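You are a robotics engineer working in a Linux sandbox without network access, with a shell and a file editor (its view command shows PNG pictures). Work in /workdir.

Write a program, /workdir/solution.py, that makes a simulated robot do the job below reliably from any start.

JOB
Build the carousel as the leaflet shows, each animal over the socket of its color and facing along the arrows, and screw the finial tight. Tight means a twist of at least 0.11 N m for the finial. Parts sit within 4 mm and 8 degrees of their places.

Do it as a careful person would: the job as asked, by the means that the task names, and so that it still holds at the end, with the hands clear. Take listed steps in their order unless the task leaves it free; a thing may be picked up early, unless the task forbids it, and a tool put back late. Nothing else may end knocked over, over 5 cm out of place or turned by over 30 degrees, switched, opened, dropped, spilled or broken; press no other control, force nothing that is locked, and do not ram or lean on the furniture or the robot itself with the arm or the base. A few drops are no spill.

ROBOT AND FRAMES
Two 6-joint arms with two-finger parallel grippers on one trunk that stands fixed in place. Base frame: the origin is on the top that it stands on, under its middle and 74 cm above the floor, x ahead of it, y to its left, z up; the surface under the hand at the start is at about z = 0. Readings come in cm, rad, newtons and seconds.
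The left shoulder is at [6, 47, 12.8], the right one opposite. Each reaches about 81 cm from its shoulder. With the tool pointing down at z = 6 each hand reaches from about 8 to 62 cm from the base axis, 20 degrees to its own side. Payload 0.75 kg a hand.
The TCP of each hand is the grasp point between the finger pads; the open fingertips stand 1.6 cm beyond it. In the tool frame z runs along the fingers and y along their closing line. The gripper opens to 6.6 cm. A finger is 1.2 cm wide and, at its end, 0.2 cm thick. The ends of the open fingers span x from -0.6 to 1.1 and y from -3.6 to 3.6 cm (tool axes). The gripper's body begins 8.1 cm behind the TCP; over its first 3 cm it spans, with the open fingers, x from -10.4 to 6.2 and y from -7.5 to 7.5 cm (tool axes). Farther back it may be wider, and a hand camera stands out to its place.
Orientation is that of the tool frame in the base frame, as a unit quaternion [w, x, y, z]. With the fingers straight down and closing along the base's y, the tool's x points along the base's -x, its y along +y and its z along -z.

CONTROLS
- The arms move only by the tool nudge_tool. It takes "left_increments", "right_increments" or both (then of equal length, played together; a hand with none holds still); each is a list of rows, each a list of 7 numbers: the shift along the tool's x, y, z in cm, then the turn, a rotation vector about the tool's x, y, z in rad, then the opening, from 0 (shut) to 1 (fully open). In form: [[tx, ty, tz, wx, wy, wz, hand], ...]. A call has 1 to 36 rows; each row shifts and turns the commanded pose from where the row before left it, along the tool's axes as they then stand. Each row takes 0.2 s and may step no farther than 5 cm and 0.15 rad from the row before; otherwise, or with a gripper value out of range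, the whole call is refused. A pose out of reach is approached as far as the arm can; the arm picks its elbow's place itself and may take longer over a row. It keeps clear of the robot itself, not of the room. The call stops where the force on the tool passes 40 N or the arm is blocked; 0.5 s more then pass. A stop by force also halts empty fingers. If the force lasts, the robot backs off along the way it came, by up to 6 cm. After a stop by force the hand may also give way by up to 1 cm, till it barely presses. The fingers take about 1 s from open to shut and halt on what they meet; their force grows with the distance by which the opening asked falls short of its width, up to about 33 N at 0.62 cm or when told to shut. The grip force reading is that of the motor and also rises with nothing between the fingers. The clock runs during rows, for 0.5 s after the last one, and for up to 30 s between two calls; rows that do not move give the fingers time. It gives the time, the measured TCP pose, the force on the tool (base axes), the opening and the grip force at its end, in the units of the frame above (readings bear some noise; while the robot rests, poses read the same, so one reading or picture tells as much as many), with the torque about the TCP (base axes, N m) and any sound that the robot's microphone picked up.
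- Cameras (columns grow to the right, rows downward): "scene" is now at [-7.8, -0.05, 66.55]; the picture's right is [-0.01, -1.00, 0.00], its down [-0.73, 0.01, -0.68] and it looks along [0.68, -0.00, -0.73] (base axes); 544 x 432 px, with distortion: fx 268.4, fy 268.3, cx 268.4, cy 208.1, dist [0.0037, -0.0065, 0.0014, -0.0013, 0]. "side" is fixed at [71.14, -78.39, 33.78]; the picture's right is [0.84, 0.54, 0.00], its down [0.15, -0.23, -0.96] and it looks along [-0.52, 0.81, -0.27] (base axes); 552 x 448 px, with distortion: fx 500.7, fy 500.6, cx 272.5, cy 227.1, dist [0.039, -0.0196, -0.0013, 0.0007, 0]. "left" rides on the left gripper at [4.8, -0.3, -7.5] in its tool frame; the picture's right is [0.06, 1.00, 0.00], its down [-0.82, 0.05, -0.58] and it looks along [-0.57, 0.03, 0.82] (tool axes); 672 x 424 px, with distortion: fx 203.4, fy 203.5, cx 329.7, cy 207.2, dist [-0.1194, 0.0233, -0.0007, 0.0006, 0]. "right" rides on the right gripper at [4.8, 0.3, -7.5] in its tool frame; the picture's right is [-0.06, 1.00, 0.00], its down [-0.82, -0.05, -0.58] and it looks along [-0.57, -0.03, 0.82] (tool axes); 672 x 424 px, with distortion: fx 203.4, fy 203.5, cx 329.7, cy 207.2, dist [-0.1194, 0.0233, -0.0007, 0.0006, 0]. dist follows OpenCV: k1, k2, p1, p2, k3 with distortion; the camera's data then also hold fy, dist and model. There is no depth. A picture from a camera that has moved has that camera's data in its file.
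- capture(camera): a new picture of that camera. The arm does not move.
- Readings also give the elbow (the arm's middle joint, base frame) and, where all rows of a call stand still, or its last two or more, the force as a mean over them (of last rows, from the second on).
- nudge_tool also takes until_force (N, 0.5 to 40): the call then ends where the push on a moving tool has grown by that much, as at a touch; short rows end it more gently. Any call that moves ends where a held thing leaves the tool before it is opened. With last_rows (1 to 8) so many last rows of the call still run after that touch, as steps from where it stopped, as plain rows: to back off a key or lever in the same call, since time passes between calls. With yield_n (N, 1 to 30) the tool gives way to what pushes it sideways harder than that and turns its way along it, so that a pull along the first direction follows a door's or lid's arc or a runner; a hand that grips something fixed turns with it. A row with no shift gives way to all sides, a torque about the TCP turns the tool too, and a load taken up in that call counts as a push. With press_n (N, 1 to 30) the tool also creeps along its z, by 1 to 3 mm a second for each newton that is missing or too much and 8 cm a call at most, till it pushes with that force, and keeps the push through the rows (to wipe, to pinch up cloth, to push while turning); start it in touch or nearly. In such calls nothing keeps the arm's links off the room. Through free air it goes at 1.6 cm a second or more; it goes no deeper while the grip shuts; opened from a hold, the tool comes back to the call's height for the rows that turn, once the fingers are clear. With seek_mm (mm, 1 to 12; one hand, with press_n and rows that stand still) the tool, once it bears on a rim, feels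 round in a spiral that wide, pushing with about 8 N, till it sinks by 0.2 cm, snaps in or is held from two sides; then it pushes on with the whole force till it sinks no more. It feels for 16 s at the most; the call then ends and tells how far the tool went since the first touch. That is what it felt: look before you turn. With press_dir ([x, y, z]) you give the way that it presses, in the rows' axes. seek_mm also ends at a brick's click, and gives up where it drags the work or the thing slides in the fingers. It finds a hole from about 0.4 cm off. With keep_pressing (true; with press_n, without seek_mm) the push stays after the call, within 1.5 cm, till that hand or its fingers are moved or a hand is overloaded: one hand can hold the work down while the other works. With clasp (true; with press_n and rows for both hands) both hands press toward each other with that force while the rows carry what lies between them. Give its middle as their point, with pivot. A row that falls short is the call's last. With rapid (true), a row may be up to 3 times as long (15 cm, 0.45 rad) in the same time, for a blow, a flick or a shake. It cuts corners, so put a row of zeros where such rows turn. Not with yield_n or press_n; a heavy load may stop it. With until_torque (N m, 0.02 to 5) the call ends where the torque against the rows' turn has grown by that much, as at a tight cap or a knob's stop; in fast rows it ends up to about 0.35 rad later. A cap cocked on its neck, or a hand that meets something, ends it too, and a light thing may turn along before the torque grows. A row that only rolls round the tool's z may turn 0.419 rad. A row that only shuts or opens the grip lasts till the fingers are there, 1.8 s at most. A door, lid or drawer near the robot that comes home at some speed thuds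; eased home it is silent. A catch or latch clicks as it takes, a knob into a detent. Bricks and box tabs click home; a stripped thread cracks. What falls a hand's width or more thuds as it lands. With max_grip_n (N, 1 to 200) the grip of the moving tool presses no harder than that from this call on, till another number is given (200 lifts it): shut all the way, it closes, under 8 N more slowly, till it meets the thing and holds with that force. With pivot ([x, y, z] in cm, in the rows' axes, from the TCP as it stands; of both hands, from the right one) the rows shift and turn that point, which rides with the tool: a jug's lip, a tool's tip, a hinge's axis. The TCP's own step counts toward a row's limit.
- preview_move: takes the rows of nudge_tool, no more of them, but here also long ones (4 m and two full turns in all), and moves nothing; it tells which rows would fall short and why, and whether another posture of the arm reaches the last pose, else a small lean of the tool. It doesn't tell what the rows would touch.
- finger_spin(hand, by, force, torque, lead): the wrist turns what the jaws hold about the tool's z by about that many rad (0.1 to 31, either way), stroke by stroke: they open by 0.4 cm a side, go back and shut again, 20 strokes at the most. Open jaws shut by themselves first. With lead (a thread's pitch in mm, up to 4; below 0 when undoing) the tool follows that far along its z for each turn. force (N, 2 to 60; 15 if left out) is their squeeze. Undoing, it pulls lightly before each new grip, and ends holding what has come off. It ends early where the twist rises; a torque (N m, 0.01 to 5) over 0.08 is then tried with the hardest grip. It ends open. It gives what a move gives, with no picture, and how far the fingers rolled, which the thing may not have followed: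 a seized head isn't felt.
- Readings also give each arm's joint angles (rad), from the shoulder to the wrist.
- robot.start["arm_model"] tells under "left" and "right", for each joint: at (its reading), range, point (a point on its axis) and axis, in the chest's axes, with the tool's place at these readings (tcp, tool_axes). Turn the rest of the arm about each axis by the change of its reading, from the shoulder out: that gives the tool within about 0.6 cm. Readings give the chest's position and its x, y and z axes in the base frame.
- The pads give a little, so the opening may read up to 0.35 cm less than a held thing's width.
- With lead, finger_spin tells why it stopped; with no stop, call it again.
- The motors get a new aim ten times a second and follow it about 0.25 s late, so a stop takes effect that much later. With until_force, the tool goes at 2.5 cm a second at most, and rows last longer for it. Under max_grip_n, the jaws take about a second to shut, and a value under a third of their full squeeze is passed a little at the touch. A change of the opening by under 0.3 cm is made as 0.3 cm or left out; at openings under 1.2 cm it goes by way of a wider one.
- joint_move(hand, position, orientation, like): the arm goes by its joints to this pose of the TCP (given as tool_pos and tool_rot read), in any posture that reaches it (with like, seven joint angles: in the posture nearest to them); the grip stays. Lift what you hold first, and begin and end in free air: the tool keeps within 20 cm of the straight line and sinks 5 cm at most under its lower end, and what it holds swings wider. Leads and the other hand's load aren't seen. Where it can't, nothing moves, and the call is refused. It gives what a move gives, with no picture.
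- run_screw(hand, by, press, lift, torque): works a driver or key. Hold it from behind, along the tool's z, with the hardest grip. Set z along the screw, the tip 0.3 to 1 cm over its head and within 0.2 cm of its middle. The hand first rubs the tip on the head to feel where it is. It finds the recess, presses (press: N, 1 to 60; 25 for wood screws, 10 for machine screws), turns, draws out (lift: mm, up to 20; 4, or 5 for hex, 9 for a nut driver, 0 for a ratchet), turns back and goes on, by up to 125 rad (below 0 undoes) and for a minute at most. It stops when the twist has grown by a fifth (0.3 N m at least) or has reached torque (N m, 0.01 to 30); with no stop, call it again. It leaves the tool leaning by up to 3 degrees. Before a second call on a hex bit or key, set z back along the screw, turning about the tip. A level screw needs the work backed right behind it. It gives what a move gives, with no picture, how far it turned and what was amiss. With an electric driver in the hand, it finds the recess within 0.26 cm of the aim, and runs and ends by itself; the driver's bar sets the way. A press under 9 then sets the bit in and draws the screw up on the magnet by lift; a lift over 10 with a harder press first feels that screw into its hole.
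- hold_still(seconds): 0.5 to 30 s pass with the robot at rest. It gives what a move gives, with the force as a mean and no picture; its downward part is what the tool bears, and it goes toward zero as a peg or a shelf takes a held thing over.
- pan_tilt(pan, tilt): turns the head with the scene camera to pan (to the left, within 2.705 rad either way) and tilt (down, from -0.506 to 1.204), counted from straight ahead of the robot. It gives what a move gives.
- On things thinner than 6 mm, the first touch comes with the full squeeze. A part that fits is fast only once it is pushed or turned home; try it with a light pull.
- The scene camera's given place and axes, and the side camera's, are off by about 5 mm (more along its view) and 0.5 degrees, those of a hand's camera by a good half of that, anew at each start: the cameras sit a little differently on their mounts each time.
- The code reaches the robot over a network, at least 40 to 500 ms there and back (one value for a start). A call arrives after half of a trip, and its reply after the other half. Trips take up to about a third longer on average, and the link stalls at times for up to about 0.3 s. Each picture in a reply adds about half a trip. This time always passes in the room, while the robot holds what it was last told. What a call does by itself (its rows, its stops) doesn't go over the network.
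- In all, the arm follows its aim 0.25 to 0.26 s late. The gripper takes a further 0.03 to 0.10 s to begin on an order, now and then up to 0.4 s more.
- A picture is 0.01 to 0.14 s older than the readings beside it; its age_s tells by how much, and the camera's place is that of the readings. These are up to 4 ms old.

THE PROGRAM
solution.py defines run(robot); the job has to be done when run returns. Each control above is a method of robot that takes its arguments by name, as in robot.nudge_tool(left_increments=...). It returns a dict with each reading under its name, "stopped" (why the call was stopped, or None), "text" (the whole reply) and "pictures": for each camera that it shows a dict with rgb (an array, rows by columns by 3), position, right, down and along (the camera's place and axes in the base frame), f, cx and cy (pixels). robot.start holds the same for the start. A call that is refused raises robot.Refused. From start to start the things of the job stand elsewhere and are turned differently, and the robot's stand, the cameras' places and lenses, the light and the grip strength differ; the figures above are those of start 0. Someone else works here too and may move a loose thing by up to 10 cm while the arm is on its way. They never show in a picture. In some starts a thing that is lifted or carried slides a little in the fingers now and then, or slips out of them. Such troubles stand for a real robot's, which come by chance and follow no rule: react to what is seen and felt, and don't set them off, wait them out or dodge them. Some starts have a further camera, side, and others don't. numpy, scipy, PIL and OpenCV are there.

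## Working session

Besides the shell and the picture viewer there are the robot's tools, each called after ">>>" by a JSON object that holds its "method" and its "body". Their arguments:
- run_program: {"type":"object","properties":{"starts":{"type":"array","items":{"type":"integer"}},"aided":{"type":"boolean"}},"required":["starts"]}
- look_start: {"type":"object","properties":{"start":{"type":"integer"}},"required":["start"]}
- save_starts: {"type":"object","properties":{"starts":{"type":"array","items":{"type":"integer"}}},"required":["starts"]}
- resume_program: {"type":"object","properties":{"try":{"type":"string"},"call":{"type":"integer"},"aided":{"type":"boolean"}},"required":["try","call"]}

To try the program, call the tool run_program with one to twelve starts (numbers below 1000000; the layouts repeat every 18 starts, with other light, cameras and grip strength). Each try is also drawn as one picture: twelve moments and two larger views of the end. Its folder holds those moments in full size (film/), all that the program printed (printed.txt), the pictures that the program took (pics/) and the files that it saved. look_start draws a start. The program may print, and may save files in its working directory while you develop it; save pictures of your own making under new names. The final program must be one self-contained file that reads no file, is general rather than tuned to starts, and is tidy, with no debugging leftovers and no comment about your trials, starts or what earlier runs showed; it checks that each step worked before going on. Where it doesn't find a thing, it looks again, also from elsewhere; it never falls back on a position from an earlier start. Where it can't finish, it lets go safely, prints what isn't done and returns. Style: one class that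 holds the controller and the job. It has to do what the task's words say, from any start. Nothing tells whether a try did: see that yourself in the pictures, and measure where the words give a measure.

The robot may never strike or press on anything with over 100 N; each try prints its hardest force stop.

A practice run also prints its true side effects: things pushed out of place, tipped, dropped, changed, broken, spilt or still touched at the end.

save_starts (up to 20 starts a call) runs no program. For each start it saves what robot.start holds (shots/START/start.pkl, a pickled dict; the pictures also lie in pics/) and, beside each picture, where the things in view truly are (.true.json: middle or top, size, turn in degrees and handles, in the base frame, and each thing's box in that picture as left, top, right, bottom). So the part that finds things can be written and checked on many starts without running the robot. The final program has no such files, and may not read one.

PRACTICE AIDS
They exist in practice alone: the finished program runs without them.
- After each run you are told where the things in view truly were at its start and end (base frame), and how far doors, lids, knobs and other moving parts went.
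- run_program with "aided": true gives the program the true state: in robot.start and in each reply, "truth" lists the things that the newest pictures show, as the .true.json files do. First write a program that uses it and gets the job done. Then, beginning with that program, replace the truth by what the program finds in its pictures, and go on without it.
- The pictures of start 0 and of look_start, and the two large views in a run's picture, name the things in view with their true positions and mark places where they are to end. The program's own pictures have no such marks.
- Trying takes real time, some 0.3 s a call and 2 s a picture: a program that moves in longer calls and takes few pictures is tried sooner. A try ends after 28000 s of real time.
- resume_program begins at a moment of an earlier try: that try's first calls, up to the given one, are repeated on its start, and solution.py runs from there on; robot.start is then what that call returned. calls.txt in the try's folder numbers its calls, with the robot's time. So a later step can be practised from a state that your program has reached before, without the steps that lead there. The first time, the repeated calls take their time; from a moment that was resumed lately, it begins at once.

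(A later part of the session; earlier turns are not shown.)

```bash
cd /workdir && sed -n 215,262p src/d_motion.py; cat src/f_plan.py
```

```text
        if arm.load is None and np.abs(arm.sag - SAG).max() > 0.025:
            arm.sag, arm.adrift = SAG, True
        balls, solids, ends = self.bulk(arm), self.solids(arm.load), (arm.joints, goal)
        gaps = self.clearance(arm, np.array(ends), balls, solids)
        tips = self.tool(arm, np.array(ends))[:, :3, 3]
        best = (-np.inf, None)
        for level, radius in ((0, 60), (10, 60), (16, 60), (24, 60), (29, 60), (24, 36), (34, 40), (40, 26)):
            way = [[self.raised(arm, end, max(0, level - tip[2]) * share, 60 + (radius - 60) * (share > 1 - 1e-6))
                    for share in (0.25, 0.5, 0.75, 1)] for end, tip in zip(ends, tips)]
            corners = [ends[0], *way[0], *way[1][::-1], goal] if level else ends
            path = np.concatenate([np.linspace(a, b, int(np.abs(b - a) @ [40, 40, 35, 12, 14, 8]) + 2)[1:]
                                   for a, b in zip(corners, corners[1:])])
            away = length(self.tool(arm, path)[:, None, :3, 3] - tips)
            needed = np.minimum(margin, (gaps - 0.25 + 0.12 * away).min(1))
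            spare = (self.clearance(arm, path, balls, solids) - needed).min()
            best = max(best, (spare, path), key=lambda option: option[0])
            if spare >= 0:
                break
        self.glide(arm, best[1], speed=3.0 if arm.load else 4.0)

    def park(self, arm):
        self.cross(arm, PARKED, 3.0)
        arm.parked = True

    # ---- calibration

    def look(self, arm):
        picture = self.robot.capture(camera=arm.name)["pictures"][arm.name]
        reading = backward(inverse(arm.shoulder) @ picture_pose(picture) @ inverse(CAMERA_MOUNT[arm.name]))
        arm.view = self.hand_view(arm, picture, reading, arm.width)
        return arm.view

    def hand_view(self, arm, picture, reading, width):
        tool = self.tool(arm, reading + arm.offsets)
        view = make_view(picture, tool @ arm.mount, arm.gain)
        view.tool, view.reading = tool, reading
        fingers, dark = silhouette(view, finger_pieces(width), tool), (view.hsv[..., 2] < 0.3) & (view.hsv[..., 1] < 0.5)
        view.free = ~widen(~widen(~fingers, 3) | widen(fingers, 6) & dark, 2)
        return view

    def viewpoint(self, arm, target, attitude, span, angle=14 * DEG):
        """Tool poses that show a target just beyond the fingertips, `span` from the camera."""
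        ahead = arm.mount[:3, 3] + span * np.array([-np.sin(angle), 0, np.cos(angle)])
        return shift(target) @ attitude @ shift(-ahead)

    def bearing(self, arm, spot):
        return heading(np.asarray(spot)[..., :2] - arm.base[:2, 3])

    # ---- planning a part's way to its place

    def station(self, shape, socket):
        """Where a part belongs: its seats with their costs, and the point at which it first meets its rod or socket."""
        below = [thing for thing in self.things if thing.seated and thing.socket == socket]
        if socket is None:
            seat, mouth = shift((BASE_TOP + sum(thing.shape.height for thing in below)) * UP), MAST_TOP * UP
        else:
            foot = self.seated(PLATFORM).pose @ turn(Z, SOCKET_PAINTS.index(socket) * np.pi / 2) @ shift([SOCKET_CIRCLE, 0, 0])
            rise = SOCKET_FLOOR if shape is POLE else SOCKET_TOP + sum(t.shape.height for t in below if t.shape is not POLE)
            seat = foot @ shift(rise * UP) @ turn(Z, np.pi / 2)
            mouth = spot_of(foot, (SOCKET_TOP if shape is POLE else SOCKET_FLOOR + POLE.height) * UP)
        yaws = np.arange(24 if shape.rounded else 1) * 15 * DEG
        costs = 2 * np.sin(2 * yaws) ** 2 * (shape is PLATFORM)
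        return SimpleNamespace(shape=shape, socket=socket, seats=seat @ turn(Z, yaws), costs=costs, mouth=mouth,
                               depth=mouth[2] - seat[2, 3])

    def seated(self, shape, socket=None):
        return next(thing for thing in self.things if thing.seated and thing.shape is shape and thing.socket == socket)

    def stretch(self, arm, tools, rise):
        """Joint angles for tool poses, and what it costs to work there and `rise` higher so near the arm's limits."""
        joints, room = self.solve(arm, tools)
        above, higher = self.solve(arm, shift(rise * UP) @ tools)
        room = np.minimum(room, higher)
        usable = (room > 0.03) & (np.abs(above - joints).max(-1) < 0.3 + 0.07 * rise)
        return joints, np.where(usable, 2 * np.exp(-np.maximum(room, 0) / 0.1), np.inf)

    def crowding(self, arm, joints, widths, solids, give=0.0):
        """What it costs to have the hand at joint angles, opened round a width, so near the floor and the solids.

        At a high cost, the hand may come nearer by `give` than it should.
        """
        costs = np.zeros(len(joints))
        for width in np.unique(widths):
            balls = hand_balls(min(width + SLACK, WIDEST))
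            needed = np.r_[0.1 + 0.04 * (1.6 - balls[:, 2]), np.ones(6)]
            for bodies, weight, scale in ((FLOORS, 1.0, 0.15), (solids, 3.0, 0.4)):
                chosen = np.flatnonzero((widths == width) & np.isfinite(costs))
                spare = (self.gaps(arm, joints[chosen], balls, bodies, 6.0) - needed).min(1)
                costs[chosen] += np.where(spare < -give, np.inf, weight * np.exp(-np.maximum(spare, 0) / scale) + (10 - 40 * spare) * (spare < 0))
        return costs

    def rest_costs(self, arm, shape, poses, solids, allowed=True, give=0.0):
        """The cost of each hold on a part at each resting pose, and the best twin of that pose."""
        holds, turned = holds_of(shape.name), poses[:, None] @ twins(shape)
        upward = np.einsum("ptj,hkj->pthk", turned[..., 2, :3], holds.poses[:, 1:3, :3])
        costs = np.full(upward.shape[:3], np.inf)
        chosen = np.nonzero((np.abs(upward[..., 0]) < 0.5) & (upward[..., 1] < -0.5) & allowed)
        tools = turned[chosen[:2]] @ inverse(holds.poses)[chosen[2]]
        joints, strain = self.stretch(arm, tools, 5.0)
        for failed in self.shunned:
            strain += 2.0 * (length(tools[:, :3, 3] - failed[:3, 3]) < 2) * (np.sum(tools[:, :3, :3] * failed[:3, :3], (1, 2)) > 2.85)
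        usable = np.isfinite(strain)
        strain[usable] += self.crowding(arm, joints[usable], holds.widths[chosen[2]][usable], solids, give)
        costs[chosen] = strain + holds.costs[chosen[2]] + 4 * upward[chosen][:, 0] ** 2
        return costs.min(1), costs.argmin(1)

    def lowering_costs(self, arm, station, entries, widths, solids):
        """The cost of threading a part from tool poses at the mouth, and how deep the hand can follow it."""
        least, lowest = min(station.depth, 1.2 + (station.shape is not WASHER) * 0.6), station.depth
        costs = self.stretch(arm, shift(-least * UP) @ entries, least + 3.0)[1]
        best, depths = np.full(len(entries), np.inf), np.zeros(len(entries))
        previous = self.solve(arm, entries)[0]
        if station.shape is FINIAL:
            turned, strain = self.stretch(arm, turn(Z, -FIRST_TURN) @ entries, 2.0)
            costs += strain + np.where(np.abs(turned - previous).max(1) < 1.3, 15 * (1 + entries[:, 2, 2]), np.inf)
        for depth in (-1.5, *np.linspace(least, lowest, int((lowest - least) / 1.6) + 1)):
            chosen = np.flatnonzero(np.isfinite(costs))
            joints, room = self.solve(arm, shift(-depth * UP) @ entries[chosen])
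            near = self.crowding(arm, joints, widths[chosen], solids)
            near[(room < 0.03) | (np.abs(joints - previous[chosen]).max(1) > 0.6)] = np.inf
            previous[chosen] = joints
            costs[chosen] += 0.25 * near
            total = costs[chosen] + near + (lowest - depth) * (0.25 if station.shape.rounded else 2.0)
            better = (total < best[chosen]) & (depth > 0)
            best[chosen[better]], depths[chosen[better]] = total[better], depth
        return best, depths

    def finish_costs(self, arm, station, solids):
        """The cost of each hold for putting a part in its place."""
        holds = holds_of(station.shape.name)
        chosen, costs = np.flatnonzero(np.isfinite(holds.threading)), np.full(len(holds.costs), np.inf)
        entries = shift(station.depth * UP) @ station.seats[:, None] @ inverse(holds.poses[chosen])
        lowering = self.lowering_costs(arm, station, entries.reshape(-1, 4, 4),
                                       np.tile(holds.widths[chosen], len(entries)), solids)[0]
        costs[chosen] = (lowering.reshape(len(entries), -1) + station.costs[:, None]).min(0) + holds.threading[chosen]
        return costs

    def rests(self, thing, solids):
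        """Poses in which a part may be set down on the way, each with a cost."""
        shape, reach = thing.shape, max(thing.shape.radius, thing.shape.height / 2)
        grid = np.array([(x, y, 0.0) for x in np.arange(-25, 14, 1.5) for y in np.arange(-38, 39, 1.5)])
        grid[:, 2] = [self.floor(spot) for spot in grid]
        edge = np.abs(np.max(np.abs(grid[:, :2] - BOARD.middle[:2]) - np.ptp(BOARD.corners[:, :2], axis=0) / 2, 1))
        room = np.minimum(distance(solids, grid + 0.8 * UP, 9.0 + reach), edge + 3.0) - reach
        grid, room = grid[(room > 2.5) & (edge > reach + 0.3)], room[(room > 2.5) & (edge > reach + 0.3)]
        if not len(grid):
            return np.zeros((0, 4, 4)), np.zeros(0)
        anchors = (thing.pose[:2, 3], (-18, 0), (-15, 10), (-15, -10), (0, 22), (0, -22), (8, 14), (8, -14))
        spots = grid[sorted({np.argmax(room - 0.35 * length(grid[:, :2] - anchor)) for anchor in anchors})]
        yaws = turn(Z, np.arange(12) * 30 * DEG)
        stands = [(np.eye(4), 0.0)] if len(twins(shape)) > 1 else [(yaw, 0.0) for yaw in yaws]
        if shape is FINIAL:
            stands += [(yaw @ turn(Y, lean * DEG), lean / 5) for yaw in yaws for lean in (10, 20)]
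        if not shape.rounded:
            stands += [(yaw @ turn(X, lean * DEG), 0.0) for yaw in yaws for lean in (90, -90) if lean_of(thing.pose) > 0.5]
        if shape is POLE:
            stands = [(yaw @ turn(Y, np.pi / 2), 3.0) for yaw in yaws[:6]]
        poses, costs = [], []
        for spot, (attitude, cost) in product(spots, stands):
            middle = spot_of(attitude, shape.middle)
            poses.append(shift(spot - [*middle[:2], carry(attitude, shape.corners)[:, 2].min()]) @ attitude)
            costs.append(cost)
        return np.array(poses), np.array(costs)

    def plan(self, thing, station):
        """The next move of a part: the arm, the hold, the part's pose as it is taken, and a rest (None: its place)."""
        shape, solids = thing.shape, self.solids(thing, floors=False)
        picks, turned = map(np.array, zip(*(self.rest_costs(arm, shape, thing.pose[None], solids, give=0.5) for arm in self.arms)))
        picks, finish = picks[:, 0], np.array([self.finish_costs(arm, station, solids) for arm in self.arms])
        onward, rests, table = np.full(picks.shape, np.inf), [], None
        if (picks + finish).min() > REGRASP:
            rests, extra = self.rests(thing, solids)
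        if len(rests):
            allowed = (holds_of(shape.name).costs < 0.2) | np.isfinite(picks).any(0) | np.isfinite(finish).any(0)
            allowed |= not shape.rounded and lean_of(thing.pose) > 0.5
            table = np.array([self.rest_costs(arm, shape, rests, solids, allowed)[0] for arm in self.arms])
            value = REGRASP + extra + (table + finish[:, None]).min((0, 2))
            value = np.minimum(value, REGRASP + extra + (table + (table + value[:, None]).min(1, keepdims=True)).min((0, 2)))
            table = table + value[:, None]
            onward = table.min(1)
        totals = picks + np.minimum(finish, onward)
        side, hold = np.unravel_index(totals.argmin(), totals.shape)
        if np.isinf(totals[side, hold]):
            raise Setback(f"no way to take the {shape.name} to its place")
        return SimpleNamespace(arm=self.arms[side], hold=holds_of(shape.name).poses[hold], width=holds_of(shape.name).widths[hold],
                               pose=thing.pose @ twins(shape)[turned[side, 0, hold]], cost=totals[side, hold],
                               rest=None if finish[side, hold] <= onward[side, hold] else rests[table[side, :, hold].argmin()])
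```

```bash
cd /workdir && cat src/g_work.py src/z_run.py; cat dev/e20.py; cat build.py
```

```text
    # ---- handling the parts

    def grasp(self, thing, move):
        """Checks from just above that a part is still where it was, and grips it."""
        arm, shape = move.arm, thing.shape
        self.shunned.append(move.pose @ inverse(move.hold))
        self.travel(arm, self.solve(arm, shift(5 * UP) @ self.shunned[-1])[0], opening=min(WIDEST, move.width + 2 * SLACK))
        view = self.mask(self.look(arm), thing)
        pose, share = best_fit(view, shape, shift(2.2 * NEARBY) @ move.pose, [0.3, 0.3, 0.05, 0.004, 0.004, 0.02], (8, 5, 3, 2, 2))
        if share < 0.35:
            thing.sure = False
            raise Setback(f"the {shape.name} is no longer where it was")
        tool = pose @ inverse(move.hold)
        arm.opening = min(WIDEST, move.width + SLACK)
        self.slide(arm, shift(2 * UP) @ tool, speed=2, tolerance=0.2)
        self.slide(arm, tool, tolerance=0.13)
        self.grip(arm, 0)
        if abs(arm.width - move.width) > 0.65 or arm.width < EMPTY:
            self.grip(arm, max(move.width, arm.width) + SLACK)
            thing.sure = False
            raise Setback(f"the fingers have missed the {shape.name}")
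        miss = untwist(inverse(self.tool(arm)) @ tool)
        arm.load, arm.hold, arm.held = thing, twist(miss * [1, 0, 1, 0, 1, 0]) @ move.hold, move.width
        arm.share, arm.tries, arm.dabs = 1.0, 0, []

    def pick(self, thing, move):
        self.grasp(thing, move)
        self.rise(move.arm, 5)
        self.feel(move.arm)
        self.shunned.pop()

    def check_load(self, arm):
        thing = arm.load
        if arm.width < EMPTY:
            thing.pose, thing.sure, arm.load = shift([*self.tip(arm)[:2], 3.0]), False, None
            raise Setback(f"the {thing.shape.name} has slipped out of the hand")

    def feel(self, arm):
        """Measures how the part sits in the hand; returns the view, with the part masked."""
        self.check_load(arm)
        shape, view = arm.load.shape, self.look(arm)
        pads, large = view.tool @ shift([0.35, 0, 1]), shape.radius > 5
        slips = [twist([x, 0, z, 0, angle, 0]) for x, z, angle in SLIPS if not (angle and shape is WASHER)]
        guesses = pads @ np.array(slips) @ inverse(pads) @ view.tool @ arm.hold
        if shape is PLATFORM:
            guesses = np.array([turn_to_sockets([view], pose) for pose in guesses])
        spread = [0.15, 0.05, 0.1, 0.01 + 0.01 * large, 0.015 if shape is WASHER else 0.04, 0.01 + 0.01 * large]
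        pose, arm.share = best_fit(view, shape, guesses, spread, (14, 8, 5, 3, 2, 2) if large else (8, 5, 3, 2, 2),
                                   pads, enough=min(0.7, 0.85 * arm.share))
        arm.hold = inverse(view.tool) @ pose
        view.free &= ~widen(silhouette(view, shape.pieces, pose), 3)
        return view

    def release(self, arm):
        """Lets go where the hand is, and rises."""
        if arm.load:
            arm.load.pose = self.tool(arm) @ arm.hold
        self.grip(arm, max(arm.held, arm.width) + SLACK)
        arm.load = None
        with suppress(Setback):
            self.rise(arm, 4)

    def put(self, arm, rests=None):
        """Sets the held part down: in a given resting pose, else where it was or wherever there is room."""
        thing, solids, extra = arm.load, self.solids(arm.load, floors=False), [0.0]
        if rests is None:
            rests, extra = self.rests(thing, solids)
            if thing.shape is not POLE and length(thing.pose[:2, 3]) > BASE.radius + 1:
                rests, extra = np.array([*rests, thing.pose]), [*extra, 1.0 + 5 * (lean_of(thing.pose) > 0.1)]
        poses = (rests[:, None] @ twins(thing.shape)).reshape(-1, 4, 4)
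        tools = poses @ inverse(arm.hold)
        joints, costs = self.stretch(arm, tools, 5.0)
        usable = np.isfinite(costs) & (tools[:, 2, 2] < -0.3)
        if not usable.any():
            raise Setback(f"no place to set the {thing.shape.name} down")
        lifts = np.maximum(0, 0.05 - self.clearance(arm, joints, hand_balls(arm.held + SLACK), solids + FLOORS))
        costs += np.repeat(extra, len(twins(thing.shape))) + 4 * tools[:, 2, 1] ** 2 + 20 * lifts
        costs[usable] += np.minimum(self.crowding(arm, joints[usable], np.full(usable.sum(), arm.held), solids), 20)
        best = np.where(usable, costs, np.inf).argmin()
        rest = shift(lifts[best] * UP) @ poses[best]
        self.travel(arm, self.solve(arm, shift(5 * UP) @ rest @ inverse(arm.hold))[0])
        self.feel(arm)
        tool = rest @ inverse(arm.hold)
        with suppress(Setback):
            self.slide(arm, shift(UP) @ tool, tolerance=0.3)
            self.glide(arm, self.line(arm, shift(-0.15 * UP) @ tool), speed=0.5, free=False)
        self.release(arm)
        thing.pose = poses[best]
        self.examine(thing)

    # ---- threading a part

    def lookout(self, arm, entry, mouth):
        """Joint angles near a tool pose from which the mouth shows past the held part and the fingers."""
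        view, solids = arm.view, self.solids(arm.load)
        hand = view.pose @ inverse(arm.mount)
        free = ~widen(silhouette(view, finger_pieces(arm.width), hand) | silhouette(view, arm.load.shape.pieces, hand @ arm.hold), 6)
        spans, angles = np.array(list(product(np.arange(0, 16, 0.5), np.arange(-180, 180, 20) * DEG))).T
        steps = spot_of(turn(Z, heading(entry[:3, 0]) + angles), (1, 0, 0)) * spans[:, None]
        tools = shift(steps + 1.3 * UP) @ entry
        joints, room = self.solve(arm, tools)
        shown = read_mask(free, pixels(view, carry(inverse(tools @ arm.mount), lathe([(0.9, 0)], mouth, 8)))).all(1)
        usable = shown & (room > 0.02) & (np.abs(joints - self.solve(arm, entry)[0]).max(1) < 0.7)
        for k in np.flatnonzero(usable):
            way = self.line(arm, shift(1.3 * UP) @ entry, tools[k], joints[k])
            ray = mouth + np.linspace(0.25, 0.9, 12)[:, None] * (spot_of(tools[k], arm.mount[:3, 3]) - mouth)
            if self.clearance(arm, np.vstack([joints[k], way]), self.bulk(arm), solids).min() > 0.5 and distance(solids, ray).min() > 0.5:
                return joints[k]
        return self.solve(arm, shift(1.3 * UP) @ entry)[0]

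    def sight_mouth(self, view, station):
        """Where the top of the mast, of a pole or of a socket is, as seen in a view, and how well it shows."""
        if station.shape is FINIAL:
            shape, pose = RING, self.seated(RING).pose
        elif station.socket is None:
            shape, pose = MAST, np.eye(4)
        elif station.shape is POLE:
            shape, pose = SOCKETS[station.socket], shift(station.mouth - SOCKET_TOP * UP)
        else:
            shape, pose = POLE, shift(station.mouth - POLE.height * UP)
        if shape is not RING:
            view.free &= silhouette(view, [lathe([(1.7, -0.6), (1.7, 0)], station.mouth)], np.eye(4))
        guesses = shift(3.3 * NEARBY) @ pose
        found, share = best_fit(view, shape, guesses, [0.3, 0.3, 0.1 if shape is RING else 1e-3, 1e-4, 1e-4, 1e-4], enough=0.85)
        return station.mouth + found[:3, 3] - pose[:3, 3], share

    def tip(self, arm, joints=None):
        """The lower end of the held part's bore."""
        return spot_of(self.tool(arm, joints), arm.hold[:3, 3])

    def slopes(self, arm):
        """How the held part's lower end moves with each joint."""
        return (self.tip(arm, arm.joints + 1e-4 * np.eye(6)) - self.tip(arm)).T / 1e-4

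    def center(self, arm, mouth):
        """Uses the wrist, which moves finest, to bring the part where the shoulder alone will lower it onto the mouth."""
        for _ in range(4):
            slopes = self.slopes(arm)[:, [1, 3, 4]]
            change = np.clip(np.linalg.lstsq(slopes, mouth - self.tip(arm), rcond=1e-3)[0][1:], -0.08, 0.08)
            if length(slopes[:2, 1:] @ change) < 0.05:
                break
            moving = np.r_[0, 0, 0, np.abs(slopes[:2, 1:] * change).max(0) > 0.025, 0]
            goal = arm.joints + moving * np.r_[0, 0, 0, change, 0]
            self.glide(arm, [goal + moving * np.r_[0, 0, 0, 0.012 * np.sign(slopes[2, 1:]), 0], goal], speed=0.3)

    def nod(self, arm, heights, free):
        """Brings the part's lower end to one height after the other, by the shoulder alone."""
        changes = (np.array(heights) - self.tip(arm)[2]) / self.slopes(arm)[2, 1]
        self.glide(arm, arm.joints + np.outer(changes, np.eye(6)[1]), speed=0.3, free=free)

    def dab(self, arm, mouth):
        """Lowers the part where the mouth most likely is, judging by its sighting and by the dabs so far."""
        odds = (1 + (length(AROUND) / 0.2) ** 2) ** -2
        for spot, partway in arm.dabs:
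            near = np.exp(-(length((mouth + AROUND - spot)[..., :2]) / 0.13) ** 2)
            odds *= (0.02 + near ** 0.4) * (1 - 0.6 * near ** 3) if partway else 1 - 0.85 * near
        self.center(arm, mouth + AROUND.reshape(-1, 3)[cv2.GaussianBlur(odds, (0, 0), 2).argmax()])
        self.nod(arm, [mouth[2] - 0.6], free=False)
        arm.dabs.append((self.tip(arm), self.tip(arm)[2] < mouth[2] - 0.3))

    def enter(self, arm, mouth, count):
        """Dabs the part at the mouth until it goes in."""
        width = arm.width
        for _ in range(count):
            self.dab(arm, mouth)
            if arm.dabs[-1][1]:
                self.nod(arm, [mouth[2] - 1.1], free=False)
                if arm.width < EMPTY:
                    return True
                if self.tip(arm)[2] < mouth[2] - 0.75:
                    self.feel(arm)
                    way, lean = self.tip(arm) - mouth, lean_of(self.tool(arm) @ arm.hold)
                    if way[2] < -0.6 and length(way[:2]) < 0.7 and lean < 12 * DEG and abs(arm.width - width) < 0.2:
                        return True
                    arm.dabs.pop()
                    return False
            self.nod(arm, self.tip(arm)[2] + np.array([1.1, 0.6]), free=True)
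        return False

    def catch_thread(self, arm, mouth, count):
        """Sets the finial on the mast and gives it a first turn, until it holds against a light pull."""
        start = self.tool(arm)
        for _ in range(count):
            self.dab(arm, mouth)
            axis = shift(self.tip(arm))
            turns = turn(Z, np.linspace(0, -FIRST_TURN, 9)[1:])
            self.glide(arm, self.solve(arm, axis @ turns @ inverse(axis) @ shift(-0.2 * UP) @ self.tool(arm))[0], free=False)
            height = self.tip(arm)[2]
            self.nod(arm, [height + 0.9], free=False)
            if self.tip(arm)[2] < height + 0.35:
                return True
            self.slide(arm, shift(0.5 * UP) @ start)
            self.slide(arm, start, tolerance=0.2)
        return False

    def best_entry(self, arm, station, hold, width, thing):
        """The best seat for a held part, the tool's pose at the mouth, and how deep the hand can follow; or None."""
        entries = shift(station.depth * UP) @ station.seats @ inverse(hold)
        costs, depths = self.lowering_costs(arm, station, entries, np.full(len(entries), width), self.solids(thing, floors=False))
        best = (costs + station.costs).argmin()
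        return (best, entries[best], depths[best]) if np.isfinite(costs[best]) else None

    def sight_mast(self, thing, station, move):
        """Sights the mast with the empty hand from where it will thread a part that hides the mast."""
        arm = move.arm
        entry = self.best_entry(arm, station, move.hold, move.width, thing)[1]
        self.travel(arm, self.solve(arm, shift(UP) @ entry)[0], margin=1.5, opening=WIDEST)
        mouth, share = self.sight_mouth(self.look(arm), station)
        arm.mast = mouth if share > 0.4 else station.mouth

    def insert(self, arm, shape, socket):
        """Threads the held part, lowers it and lets go."""
        thing, station = arm.load, self.station(shape, socket)
        choice = self.best_entry(arm, station, arm.hold, arm.held, thing)
        if choice is None or arm.tries >= len(DABS):
            return self.put(arm)
        (best, planned, depth), mouth = choice, arm.mast
        count, arm.tries = DABS[arm.tries], arm.tries + 1
        if shape.radius > 5:
            self.travel(arm, self.solve(arm, shift(2.5 * UP) @ planned)[0], margin=1.5)
        else:
            self.travel(arm, self.lookout(arm, planned, station.mouth), margin=1.5)
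        view = self.feel(arm)
        if socket:
            self.track_platform(view)
            station = self.station(shape, socket)
        if length(untwist(inverse(planned) @ station.seats[best] @ inverse(arm.hold))[3:]) > 10 * DEG:
            return None
        if shape.radius < 5:
            mouth, share = self.sight_mouth(view, station)
            if share < 0.25 and socket and shape is not POLE:
                return self.verify(self.seated(POLE, socket))
        entry = shift(mouth - station.seats[best, :3, 3]) @ station.seats[best]
        self.slide(arm, shift(1.3 * UP) @ entry @ inverse(arm.hold), tolerance=0.3)
        self.feel(arm)
        self.slide(arm, shift(0.7 * UP) @ entry @ inverse(arm.hold), tolerance=0.2)
        if not (self.catch_thread if shape is FINIAL else self.enter)(arm, mouth, count):
            raise Setback(f"the {shape.name} does not go in")
        if shape is not FINIAL:
            drift = (station.mouth - mouth) * (socket is not None and shape is not POLE) * depth / (POLE.height - 1.4)
            with suppress(Setback):
                self.glide(arm, self.line(arm, shift(drift - (depth - 0.05) * UP) @ entry @ inverse(arm.hold)), speed=0.8, free=False)
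        self.release(arm)
        thing.pose, thing.seated, thing.socket = entry if shape is FINIAL else station.seats[best], True, socket
        return self.verify(thing, self.look(arm))

    # ---- checking and mending

    def verify(self, thing, *views):
        """Checks that a part sits in its place, looking from further sides if need be."""
        shape = thing.shape
        for view in chain(views, self.views_of(thing, 2)):
            if thing.socket or shape is PLATFORM:
                self.track_platform(view)
            pose, share = fit_pose([self.mask(view, thing)], shape, thing.pose, [0.2, 0.2, 0.3, 0.02, 0.02, 0.15])
            visible, painted = coverage(view, shape, pose)
            if share > 0.45 and visible > 0.2 and painted > 0.45 and sits(shape, pose, thing.pose):
                return
        for other in self.things:
            if other is thing or shape is POLE and other.seated and other.socket == thing.socket:
                other.seated = other.sure = False
        self.examine(thing)
        raise Setback(f"the {shape.name} does not show in its place")

    def adjust(self, thing, station):
        """Accepts a part that is found on its rod; if it is stuck or turned there, sets it right first."""
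        shape, seat = thing.shape, station.seats[0]
        if shape is PLATFORM or shape is FINIAL:
            seat = shift([0, 0, thing.pose[2, 3] if shape is FINIAL else seat[2, 3]]) @ turn(Z, heading(thing.pose[:3, 0]))
        amiss = not sits(shape, thing.pose, seat)
        if amiss:
            self.straighten(thing, shift(max(0, misplacement(shape, thing.pose, seat)[1] - 1.5) * UP) @ seat)
        thing.pose, thing.seated, thing.socket = seat, True, station.socket
        if amiss:
            self.verify(thing)

    def straighten(self, thing, goal):
        """Grips a part and moves it along and about its rod to a pose."""
        shape, holds, solids = thing.shape, holds_of(thing.shape.name), self.solids(thing, floors=False)
        costs, turned = map(np.array, zip(*(self.rest_costs(arm, shape, np.array([thing.pose, goal]), solids) for arm in self.arms)))
        side, hold = np.unravel_index(costs.sum(1).argmin(), costs[:, 0].shape)
        if np.isinf(costs[side, :, hold].sum()):
            raise Setback(f"no way to reach the {shape.name}")
        arm, pose = self.arms[side], thing.pose @ twins(shape)[turned[side, 0, hold]]
        self.grasp(thing, SimpleNamespace(arm=arm, hold=holds.poses[hold], width=holds.widths[hold], pose=pose))
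        with suppress(Setback):
            self.feel(arm)
            now, goals = self.tool(arm) @ arm.hold, goal @ twins(shape)
            goal = goals[np.sum(goals[:, :3, :3] * now[:3, :3], (1, 2)).argmax()]
            goal[:2, 3] = now[:2, 3]
            self.glide(arm, self.line(arm, goal @ inverse(arm.hold)), speed=0.5, free=False)
        self.release(arm)

    # ---- screwing the finial down

    def strokes(self):
        """The arm, and the tool's attitudes along the longest stroke that turns the finial down."""
        options = []
        for arm, tilt in product(self.arms, (15, 22, 30)):
            attitudes = aim(self.bearing(arm, (0, 0)) + np.linspace(55, -55, 12) * DEG, tilt * DEG, 0) @ shift([-0.35, 0, -1])
            usable = np.isfinite(self.stretch(arm, shift((MAST_TOP + 0.4) * UP) @ attitudes, 3.5)[1])
            options.append((usable.sum() - tilt / 3 - arm.parked, arm, attitudes[usable]))
        return max(options, key=lambda option: (len(option[2]) > 3, option[0]))[1:]

    def sight_finial(self, arm):
        """Measures where the finial is; returns the gap between it and the ring."""
        view, finial, ring = self.look(arm), self.seated(FINIAL), self.seated(RING)
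        pose, score = best_fit(view, FINIAL, shift(np.outer((0, -0.4, 0.4), UP)) @ finial.pose, [0.3, 0.3, 0.2, 1e-3, 1e-3, 1e-3], enough=0.5)
        if score < 0.35:
            self.rise(arm, 4)
            self.verify(finial)
            raise Setback("the finial does not show well")
        finial.pose = pose
        view.free &= ~widen(silhouette(view, FINIAL.pieces, pose), 3)
        under = fit_pose([view], RING, shift([*pose[:2, 3], ring.pose[2, 3]]), [0.04, 0.04, 0.3, 1e-3, 1e-3, 1e-3])[0]
        return pose[2, 3] - under[2, 3] - RING.height

    def stroke(self, arm, attitudes, **options):
        """Grips the finial, turns it and goes back with open fingers; tells whether its twist has stopped the hand."""
        tools, opening, stopped = shift(self.seated(FINIAL).pose[:3, 3] + 1.4 * UP) @ attitudes, arm.opening, False
        path = self.solve(arm, tools)[0]
        self.slide(arm, tools[0], tolerance=0.12)
        self.grip(arm, 0, max_grip_n=20)
        try:
            self.glide(arm, self.solve(arm, shift(-0.2 * UP) @ tools[1:])[0], speed=1.5, free=False, **options)
        except Setback as stop:
            stopped = "torque" in str(stop)
        self.grip(arm, opening, max_grip_n=200)
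        self.glide(arm, path[np.abs(path[:, 5] - arm.joints[5]).argmin()::-1], speed=2)
        return stopped

    def tighten(self):
        """Turns the finial down on the ring until its twist has stopped the hand twice.

        The hand springs back after such a stop, so a short plain stroke comes last; the light grip limits its twist.
        """
        (arm, attitudes), stops = self.strokes(), 0
        above = shift(self.seated(FINIAL).pose[:3, 3] + 3.9 * UP) @ attitudes[0]
        self.travel(arm, self.solve(arm, above)[0], margin=1.0, opening=FINIAL.grips[0][0] + SLACK)
        for _ in range(500 // len(attitudes)):
            self.sight_finial(arm)
            if stops == 2:
                self.stroke(arm, attitudes[:4])
                break
            stops = stops + 1 if self.stroke(arm, attitudes, until_torque=TWIST) else 0
        gap = self.sight_finial(arm)
        self.rise(arm, 4)
        if stops < 2 or gap > 0.35:
            raise Setback("the finial is not tight on the ring")
        self.tight = True

    # ---- the job

    def undone(self):
        return [(shape, socket) for shape, socket in STEPS
                if not any(thing.seated and thing.shape is shape and thing.socket == socket for thing in self.things)]

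    def advance(self, shape, socket):
        """Takes the part of a step one move nearer to its place."""
        for arm in self.arms:
            if arm.load:
                self.check_load(arm)
                return self.insert(arm, shape, socket) if arm.load.shape is shape else self.put(arm)
        if shape is CANOPY:
            for thing in self.things:
                if thing.seated and not thing.shape.rounded:
                    self.verify(thing)
        station = self.station(shape, socket)
        thing = self.find(station)
        aside, above, _ = misplacement(shape, thing.pose, station.seats[0])
        if aside < 0.9 and -0.6 < above < station.depth + 0.4 and abs(thing.pose[2, 2]) > (0.99 if shape is FINIAL else 0.9):
            return self.adjust(thing, station)
        move = self.plan(thing, station)
        if shape.radius > 5 and move.rest is None:
            self.sight_mast(thing, station, move)
        self.pick(thing, move)
        return None if move.rest is None else self.put(move.arm, move.rest[None])

    def attempt(self, action, *arguments):
        """Runs an action; after a setback, draws the hands back a little. Tells whether it went through."""
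        try:
            action(*arguments)
            return True
        except (Setback, self.robot.Refused) as setback:
            print("Setback:", setback)
        for arm in self.arms:
            if not arm.parked:
                with suppress(Setback, self.robot.Refused):
                    self.rise(arm, 2.5)
        return False

    def build(self):
        """Works through the leaflet's steps, with a limited number of moves for each."""
        moves = Counter()
        if not any(self.attempt(self.prepare) for _ in range(3)):
            return
        while not self.tight and max(moves.values(), default=0) < MOVES:
            if steps := self.undone():
                shape, socket = steps[0]
                moves[shape.name, socket] += 1
                self.attempt(self.advance, shape, socket)
            else:
                moves["tightening"] += MOVES / 4
                self.attempt(self.tighten)

    def finish(self):
        """Sets down what the hands still hold, clears them away and tells what is not done."""
        for arm in self.arms:
            for action in (self.put, self.put, self.release):
                if arm.load:
                    self.attempt(action, arm)
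        for arm in self.arms * 3:
            if not arm.parked:
                self.attempt(self.park, arm)
        for shape, socket in self.undone():
            print(f"Not done: the {shape.name}" + (f" at the {socket} socket" if socket else ""))
        print("The carousel is built, and the finial is tight." if self.tight else "Not done: screwing the finial tight")


def run(robot):
    builder = CarouselBuilder(robot)
    try:
        builder.build()
    finally:
        builder.finish()
_N = Counter()
def _count(b, ok, x, *a):
    _N['bad'] += not ok
    if _N['bad'] == 12 and not ok: raise KeyboardInterrupt
_wrap('attempt', _count)
def job(r):
    if SAVED:
        b = restore(r, SAVED); b.prepare = lambda: None
        vars(b).setdefault('shunned', []); vars(b).setdefault('tight', False)
        for a in b.arms:
            vars(a).setdefault('mast', MAST_TOP * UP); vars(a).setdefault('dabs', [])
        b.read(r.start)
    else: b = CarouselBuilder(r)
    try: b.build()
    except KeyboardInterrupt: print('ABORTED')
    finally: mark(b, 'end'); b.finish()
def run(robot): harness(robot, job, 4500)
import sys,glob,pickle
core=''.join(open(f).read() for f in sorted(glob.glob('src/[a-y]_*.py')))
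if len(sys.argv)>1:
    extra='BASE_CALL, SAVED = 0, None\n'
    if len(sys.argv)>2: extra='BASE_CALL, SAVED = %s, %r\n'%(sys.argv[3],pickle.load(open('runs/%s/marks.pkl'%sys.argv[2],'rb'))[int(sys.argv[3])])
    open('solution.py','w').write(core+'\n'+extra+open('dev/guard.py').read()+open('dev/harness.py').read()+open('dev/trace.py').read()+open(sys.argv[1]).read())
else:
    open('solution.py','w').write(core+open('src/z_run.py').read())
```

```bash
cd /workdir && cat t24.py t50.py t25.py t27.py; cat dev/trace.py; ls runs | tail -30
```

```text
# replay a run with its own program, collecting views
import sys,importlib.util,io,contextlib,pickle,numpy as np
from replay import Replay
def collect(d):
    sp=importlib.util.spec_from_file_location('old',d+'/solution.py'); M=importlib.util.module_from_spec(sp); sp.loader.exec_module(M)
    out=[]; L=M.CarouselBuilder.look; H=M.CarouselBuilder.head_view
    def look(b,arm):
        v=L(b,arm); f=sys._getframe(1).f_code.co_name
        out.append(dict(call=M.BASE_CALL+len(b.robot.log),by=f,picture=v.picture,reading=v.reading,arm=arm.name,width=arm.width,state=M.snapshot(b))); return v
    def head(b):
        v=H(b); out.append(dict(call=M.BASE_CALL+len(b.robot.log),by='head',picture=v.picture,pose=v.pose,free=v.free.copy(),state=M.snapshot(b))); return v
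    M.CarouselBuilder.look=look; M.CarouselBuilder.head_view=head; M.guard=lambda s:None
    import os; R=Replay(d); R.log=R.log[:int(os.environ.get('UPTO',9999))]; M.OFFLINE=True; M.CarouselBuilder.finish=lambda b:None
    with contextlib.redirect_stdout(io.StringIO()): M.run(R)
    pickle.dump(out,open(d+'/views.pkl','wb')); return out
def load(d,keep=lambda c:True):
    import os,solution as S
    d='runs/'+d; out=pickle.load(open(d+'/views.pkl','rb')) if os.path.exists(d+'/views.pkl') else collect(d); V={}
    first=next((o for o in out if o['by'] not in('calibrate',)),out[-1])
    for o in out:
        if not keep(o['call']): continue
        b=S.restore(None,(first if o['by']=='calibrate' else o)['state'])
        if o['by']=='head': v=S.make_view(o['picture'],o['pose'],b.head_gain); v.free=o['free']
        else: arm=next(a for a in b.arms if a.name==o['arm']); v=b.hand_view(arm,o['picture'],o['reading'],o['width']); v.arm=arm
        v.b=b; v.by=o['by']; v.call=o['call']; V[o['call']]=v
    return V
if __name__=='__main__':
    V=load(sys.argv[1]); print([(c,v.by) for c,v in V.items()])
# crops round the finial in all views between calls: RUN:a-b ...
from t24 import *; from dbg import *; from solution import *
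ims=[]; size=170
for a in sys.argv[1:]:
    run,r=a.split(':'); R=[tuple(map(int,rr.split('-'))) for rr in r.split(',')]; V=load(run,lambda c:any(l<=c<=h+25 for l,h in R)); calls=sorted(V)
    for rr in r.split(','):
      lo,hi=map(int,rr.split('-'))
      for c in calls:
        v=V[c]
        if not lo<=c<=hi or v.by=='head': continue
        B=find_blobs(v,'orange',150)
        if not B: continue
        ctr=centroid(B[0]); half=int(max(30,np.sqrt(B[0].sum())*.9))
        nb=V[calls[min(calls.index(c)+1,len(calls)-1)]].b; na=next(x for x in nb.arms if x.name==v.arm.name)
        pose=v.tool@na.hold if v.arm.load else next((t.pose for t in V[min(k for k in calls if k>hi)].b.things if t.shape is FINIAL),None)
        im=show(v,[] if pose is None else [([FINIAL.rims[0].points],pose,(255,255,0)),([lathe([(.03,2.8)])],pose,(0,255,0))],ctr,half,size/2/half); im=cv2.resize(im,(size,size))
        cv2.putText(im,'%s:%d %s'%(run[9:],c,v.by[:5]),(3,14),0,.5,(0,255,255),1); ims.append(im)
mont(ims,8,'v/a.png')
# montage: python3 t25.py [cols=4] [half=100] RUN:call,call RUN:call...
from t24 import *; from dbg import *; from solution import *
opt=dict(a.split('=') for a in sys.argv[1:] if '=' in a); ims=[]; half=int(opt.get('half',100)); size=int(opt.get('size',400))
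for a in sys.argv[1:]:
    if '=' in a: continue
    run,cs=a.split(':'); V=load(run,lambda c:any(0<=c-int(k)<=25 for k in cs.split(','))); calls=sorted(V)
    for c in map(int,cs.split(',')):
        v=V[c]; items=[]
        if v.by!='head':
            a=v.arm; nxt=V[calls[min(calls.index(c)+1,len(calls)-1)]].b; na=next(x for x in nxt.arms if x.name==a.name)
            if a.load: items=[(a.load.shape.pieces,v.tool@na.hold,(0,255,0))]
        if opt.get('all'): items+=[(t.shape.pieces,t.pose,(0,255,255)) for t in v.b.things if t.sure and (v.by=='head' or t is not v.arm.load)]
        centre=(336,int(opt.get('y',190))) if v.by!='head' else project(v,[(0,0,8)])[0]
        im=show(v,items,centre,half,size/2/half); cv2.putText(im,str(c),(5,20),0,.7,(0,255,255),2); ims.append(im)
mont(ims,int(opt.get('cols',4)),'v/a.png')
# log listing: python3 t27.py RUN a b
import pickle,sys,numpy as np
from scipy.spatial.transform import Rotation as R
np.set_printoptions(precision=2,suppress=True,linewidth=200)
st,log=pickle.load(open('runs/%s/log.pkl'%sys.argv[1],'rb')); base=int(sys.argv[4]) if len(sys.argv)>4 else 0
for i,(n,k,x) in enumerate(log,1+base):
    if not int(sys.argv[2])<=i<=int(sys.argv[3]): continue
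    if isinstance(x,str): print(i,n,x); continue
    if n=='capture': print(i,'capture',k); continue
    h='left' if 'left_increments' in k or k.get('hand')=='left' else 'right'
    print(i,n[:6],h[0],len(k.get(h+'_increments',[])),'t%.0f'%x['clock'],np.array(x[h+'_tool_pos']),'F',np.array(x[h+'_force']).round(0),'T',np.array(x[h+'_torque']),'w %.2f g %.0f'%(x[h+'_width'],x[h+'_finger_force']),x['stopped'] or '',x.get('sound',''), x['text'][:150] if 'out of' in x['text'] or 'short' in x['text'] else '')
# ---- tracing
RAW = dict(vars(CarouselBuilder))
def _wrap(name, after, before=None):
    f = getattr(CarouselBuilder, name)
    def g(b, *a, **k):
        x = before(b, *a, **k) if before else None
        r = f(b, *a, **k)
        if after: after(b, r, x, *a, **k)
        return r
    setattr(CarouselBuilder, name, g)
_f = lambda v, d=1: '[' + ' '.join('%.*f' % (d, x) for x in v) + ']'
_K = np.array([10, 10, 10, 57.3, 57.3, 57.3])
_c = lambda b: BASE_CALL + len(b.robot.log)
_LOG = []
_print = print
def log(*a):
    s = ' '.join(map(str, a)); _LOG.append(s)
    if OFFLINE: _print(s, flush=True)
    else: open('trace.txt', 'a').write(s + '\n')
OFFLINE = False
def print(*a, **k):
    log(*a)
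    if not OFFLINE and not str(a[0]).startswith('--'): _print(*a, **k)
def _pads(h, h0): P = shift([0.35, 0, 1]); return _f(untwist(inverse(P) @ h @ inverse(h0) @ P) * _K)
_wrap('plan', lambda b, m, x, th, st: log(' plan', m.arm.name, 'cost %.1f w %.1f' % (m.cost, m.width), 'tilt %.0f' % (180 - lean_of(m.hold) / DEG), 'at', _f(th.pose[:3, 3]), 'lean %.0f' % (lean_of(th.pose) / DEG), '' if m.rest is None else 'rest ' + _f(m.rest[:3, 3])))
_wrap('feel', lambda b, v, h0, arm: log('  feel', _c(b), _pads(arm.hold, h0), 'sh %.2f w %.2f' % (arm.share, arm.width)), lambda b, arm: arm.hold)
_wrap('sight_mouth', lambda b, r, x, v, st: log('  mouth', _f((r[0] - st.mouth) * 10), 'sh %.2f' % r[1]))
_wrap('examine', lambda b, r, x, t: log(' examine', _c(b), x, '->', t.shape.name if r else None, _f(t.pose[:3, 3]), 'lean %.0f' % (lean_of(t.pose) / DEG)), lambda b, t: t.shape.name)
_wrap('survey', lambda b, r, x, v, reg: v.focal[0] < 240 and log(' sweep', _c(b)))
_yaw = lambda b: np.r_[heading(b.seated(PLATFORM).pose[:3, 0]) / DEG, b.seated(PLATFORM).pose[:2, 3] * 10]
_wrap('track_platform', lambda b, r, y0, v: log('  platform', _f(_yaw(b)), 'JUMP' * int(abs(wrap((_yaw(b) - y0)[0] * DEG)) > 5 * DEG)), lambda b, v: _yaw(b))
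_M = {}
for _n in ('enter', 'catch_thread'):
    _wrap(_n, lambda b, r, x, arm, mouth, n: log('  enter', r, ' '.join(_M['log'])), lambda b, arm, mouth, n: _M.update(mouth=mouth, log=[]))
_wrap('nod', lambda b, r, x, arm, h, free: free or _M['log'].append(_f((b.tip(arm) - _M['mouth']) * 10)))
_wrap('release', None, lambda b, arm: log('  release', _c(b), _f(b.tip(arm), 2), 'F', _f(b.robot.last[arm.name + '_force'], 0)))
_wrap('straighten', None, lambda b, t, g: print(' straighten', t.shape.name, _c(b), _f(untwist(inverse(g) @ t.pose) * _K)))
_wrap('sight_finial', lambda b, r, x, arm: log('  finial', _c(b), _f(b.seated(FINIAL).pose[:3, 3], 2), 'gap %.2f' % r, 'Tz %.2f' % _M.get('tz', 0)))
_wrap('play', None, lambda b, arm, c, **k: _M.update(tz=b.robot.last[arm.name + '_torque'][2]) if k.get('max_grip_n') == 200 else None)
_wrap('anchor', lambda b, r, x, arm: log('  anchor', _c(b), x, 'adrift' * arm.adrift), lambda b, arm: (b.robot.last.get('stopped') or '')[:70])
_wrap('advance', None, lambda b, s, k: mark(b, s.name + ' ' + str(k)))
_wrap('tighten', None, lambda b: mark(b, 'tighten'))
_fp, _cv = fit_pose, coverage
def fit_pose(views, shape, pose, spread, *a, **k):
    r = _fp(views, shape, pose, spread, *a, **k)
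    if list(spread) == [0.2, 0.2, 0.3, 0.02, 0.02, 0.15]: log('  verify', shape.name, _f(untwist(inverse(pose) @ r[0]) * _K), 'sh %.2f' % r[1], 'cov', _f(_cv(views[0], shape, r[0]), 2))
    return r
016_start4
017_start4
018_start4
019_start4
020_start4
021_start4
022_start0
022_start12
022_start16
022_start3
022_start4
022_start9
023_start0
023_start12
023_start16
023_start3
023_start4
023_start9
024_start1
024_start10
024_start11
024_start13
024_start14
024_start15
024_start17
024_start2
024_start5
024_start6
024_start7
024_start8
```

```bash
cd /workdir && grep -n -i "finial" runs/024_start13/trace.txt | cut -c1-260 | head -50
```

```text
207: examine 578 finial -> finial [-24.8 -24.6 0.9] lean 61
255: examine 698 finial -> None [2.1 -6.4 1.2] lean 0
278:-- finial None call 768 t 1140.5
281:-- finial None call 780 t 1152.4
286:Setback: the finial does not go in
287:-- finial None call 830 t 1240.4
290: examine 841 finial -> finial [-19.0 -12.3 2.8] lean 180
291:-- finial None call 841 t 1260.7
292:Setback: no way to take the finial to its place
293:-- finial None call 843 t 1273.3
294:Setback: no way to take the finial to its place
295:-- finial None call 845 t 1285.3
296:Setback: no way to take the finial to its place
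297:-- finial None call 847 t 1300.9
298:Setback: no way to take the finial to its place
299:-- finial None call 849 t 1316.3
300:Setback: no way to take the finial to its place
301:-- finial None call 851 t 1333.1
302:Setback: no way to take the finial to its place
303:-- finial None call 853 t 1350.1
304:Setback: no way to take the finial to its place
305:-- finial None call 855 t 1367.7
306:Setback: no way to take the finial to its place
307:-- finial None call 856 t 1367.7
308:Setback: no way to take the finial to its place
311:Not done: the finial
312:Not done: screwing the finial tight
```

```bash
cd /workdir && sed -n 275,292p runs/024_start13/trace.txt | cut -c1-300; echo; grep -n -A22 -m1 "^-- finial" runs/024_start1/trace.txt | cut -c1-300; echo; grep -n -A34 -m1 "^-- finial" runs/024_start7/trace.txt | cut -c1-300; for r in runs/02[234]_*; do echo $r $(grep "examine.*-> finial" $r/trace.txt | sed 's/ examine//; s/finial -> finial//' | tr '\n' ';'); done
```

```text
  enter True [-1.7 1.5 1.6] [-0.7 0.2 -4.2] [-0.8 -0.0 -6.4] [-0.6 0.2 -5.9] [-0.8 -0.3 -9.0]
  release 765 [0.15 0.07 19.06] F [2 7 4]
  verify crown ring [0.9 -0.3 0.6 0.0 0.1 0.2] sh 0.95 cov [0.83 0.86]
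-- finial None call 768 t 1140.5
 plan right cost 2.5 w 2.9 tilt 15 at [-24.8 -24.6 0.9] lean 61 
  feel 780 [-1.9 0.5 3.5 -0.0 -1.3 0.0] sh 0.56 w 2.77
-- finial None call 780 t 1152.4
  feel 782 [-0.6 -0.1 -3.8 -0.0 9.8 -0.0] sh 0.57 w 2.77
  mouth [1.4 1.2 0.4] sh 0.78
  feel 784 [1.1 0.1 -1.6 0.0 0.6 -0.0] sh 0.91 w 2.77
  enter False [-0.3 -0.6 4.5] [-1.9 -3.0 16.2] [0.4 -0.3 4.5] [-1.0 -2.1 18.4] [-0.5 1.9 4.6] [-1.0 1.5 14.3] [-1.1 0.0 4.5] [-2.3 -5.0 17.9] [-0.6 -0.4 4.5] [1.1 -2.5 16.7]
Setback: the finial does not go in
-- finial None call 830 t 1240.4
  feel 832 [0.9 0.2 -2.4 -0.0 1.5 -0.0] sh 0.92 w 2.74
  release 835 [-19.16 -12.36 0.51] F [-2 -5 23]
 examine 841 finial -> finial [-19.0 -12.3 2.8] lean 180
-- finial None call 841 t 1260.7
Setback: no way to take the finial to its place

265:-- finial None call 765 t 1290.8
266- plan right cost 7.8 w 2.9 tilt 0 at [-16.5 -36.7 -0.0] lean 0 rest [-19.0 -9.5 0.0]
267-  feel 777 [1.9 0.7 -0.5 -0.1 1.2 0.0] sh 0.93 w 2.76
268-  feel 779 [0.0 0.1 -0.1 0.0 0.1 0.0] sh 0.94 w 2.76
269-  release 782 [-19.19 -9.45 0.02] F [-1 -5 6]
270- examine 788 finial -> finial [-18.8 -8.1 0.9] lean 79
271--- finial None call 788 t 1344.2
272- plan right cost 8.6 w 2.9 tilt 52 at [-18.8 -8.1 0.9] lean 79 
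273-  feel 797 [0.9 0.6 -1.5 0.0 -21.4 0.0] sh 0.79 w 2.76
274--- finial None call 797 t 1373.6
275-  feel 799 [-0.0 0.0 -0.1 0.0 -1.1 0.1] sh 0.85 w 2.76
276-  mouth [1.0 0.1 -1.3] sh 0.50
277-  feel 801 [-0.0 0.0 0.1 0.0 -0.4 0.0] sh 0.85 w 2.76
278-  enter False [-0.3 -0.5 4.5] [-2.3 -5.3 17.2] [0.6 1.6 4.2] [0.1 0.5 11.4] [1.2 2.6 1.9] [1.3 -0.3 9.4] [0.3 1.5 -2.5] [-1.0 -1.2 3.5] [2.1 0.3 -1.9] [0.3 -0.4 5.1]
279-Setback: the finial does not go in
280--- finial None call 850 t 1467.3
281-  feel 852 [4.7 -0.0 1.8 0.0 -1.1 0.0] sh 0.75 w 2.76
282-  mouth [1.2 0.0 -1.1] sh 0.53
283-  feel 855 [-0.1 0.0 0.3 0.0 -0.6 0.0] sh 0.73 w 2.76
284-Setback: the right arm stopped: stopped in row 4 (right hand): the held thing left the tool; the commanded pose is now the measured one
285-  anchor 880 stopped in row 4 (right hand): the held thing left the tool; the comma 
286--- finial None call 881 t 1517.3
287-Setback: the right arm stopped: stopped in row 4 (right hand): the force on the tool passed its limit at 40 N (the readings are from after the stop); the commanded pose is now the measured one

327:-- finial None call 961 t 1816.0
328- sweep 962
329- plan right cost 5.6 w 2.9 tilt 38 at [-1.8 -42.0 1.3] lean 0 
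330-  feel 969 [0.0 0.7 -1.8 0.0 0.8 0.0] sh 0.94 w 2.76
331--- finial None call 969 t 1849.8
332-  feel 971 [0.1 -0.0 -0.3 0.0 0.4 0.0] sh 0.95 w 2.76
333-  release 973 [-2.42 -35.03 1.46] F [1 -4 15]
334- examine 979 finial -> finial [-2.5 -35.2 1.3] lean 0
335--- finial None call 979 t 1871.6
336- sweep 980
337- plan right cost 5.6 w 2.9 tilt 38 at [-2.5 -35.2 1.3] lean 0 
338-  feel 987 [-0.7 0.6 -2.0 0.0 1.4 0.0] sh 0.95 w 2.76
339--- finial None call 987 t 1903.4
340-  feel 989 [0.1 -0.0 -0.2 0.0 0.3 0.0] sh 0.98 w 2.76
341-  release 991 [-2.47 -35.08 1.45] F [0 -5 16]
342- examine 997 finial -> finial [-2.4 -34.0 2.2] lean 76
343--- finial None call 997 t 1925.2
344- sweep 998
345- plan right cost 5.7 w 2.9 tilt 38 at [-2.4 -34.0 2.2] lean 76 
346-  feel 1007 [-1.2 0.4 -0.2 0.0 -19.8 -0.0] sh 0.77 w 2.76
347--- finial None call 1007 t 1957.4
348-  feel 1009 [3.4 0.3 1.2 -0.0 1.4 -0.0] sh 0.70 w 2.76
349-  mouth [1.2 -2.7 -0.1] sh 0.56
350-  feel 1012 [-0.0 -0.0 0.5 0.0 1.0 -0.0] sh 0.75 w 2.76
351-  enter True [-2.0 0.3 5.7] [-3.9 -1.7 11.1] [2.7 1.2 6.6] [4.2 0.8 8.6]
352-  release 1033 [0.54 -0.19 21.15] F [3 13 0]
353-  verify finial [0.0 0.0 0.0 0.0 0.0 0.0] sh 0.00 cov [1.00 0.00]
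354-  anchor 1037  
355-  verify finial [0.0 0.0 0.0 0.0 0.0 0.0] sh 0.00 cov [1.00 0.00]
356-  verify finial [0.0 0.0 0.0 0.0 0.0 0.0] sh 0.00 cov [1.00 0.00]
357- examine 1048 finial -> None [0.1 -0.3 20.3] lean 0
358-Setback: the finial does not show in its place
359--- finial None call 1049 t 2036.1
360- sweep 1050
361- examine 1057 finial -> None [2.6 -6.2 1.2] lean 0
runs/022_start0
runs/022_start12
runs/022_start16
runs/022_start3
runs/022_start4
runs/022_start9 425 [0.1 -1.1 4.3] lean 49;
runs/023_start0 493 [-10.7 -17.2 1.1] lean 0;
runs/023_start12 491 [-18.5 15.1 -0.0] lean 0;
runs/023_start16 604 [-16.1 -7.6 -0.0] lean 0;
runs/023_start3 678 [-14.2 -16.0 0.1] lean 0;
runs/023_start4 544 [-3.5 -39.3 1.3] lean 0;
runs/023_start9 789 [-13.9 -24.3 0.0] lean 0;
runs/024_start1 334 [-16.5 -36.7 -0.0] lean 0; 788 [-18.8 -8.1 0.9] lean 79;
runs/024_start10
runs/024_start11 652 [-13.8 -6.9 0.2] lean 20; 765 [-18.9 -12.7 0.2] lean 0;
runs/024_start13 578 [-24.8 -24.6 0.9] lean 61; 841 [-19.0 -12.3 2.8] lean 180;
runs/024_start14
runs/024_start15 547 [-5.1 -26.2 1.3] lean 0;
runs/024_start17 711 [-19.6 -11.5 1.5] lean 90;
runs/024_start2 832 [-17.5 -8.6 0.0] lean 0;
runs/024_start5 54 [-15.0 14.2 0.1] lean 0;
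runs/024_start6 517 [-17.8 -19.9 0.0] lean 0;
runs/024_start7 416 [-1.8 -42.0 1.3] lean 0; 979 [-2.5 -35.2 1.3] lean 0; 997 [-2.4 -34.0 2.2] lean 76;
runs/024_start8 811 [-13.4 -27.6 1.3] lean 90; 831 [-18.8 1.9 0.6] lean 43;
```

```bash
cd /workdir && timeout 500 python3 t50.py 024_start13:574-579,770-842 024_start1:766-800 024_start7:962-1010
```

```text
(no output)
```

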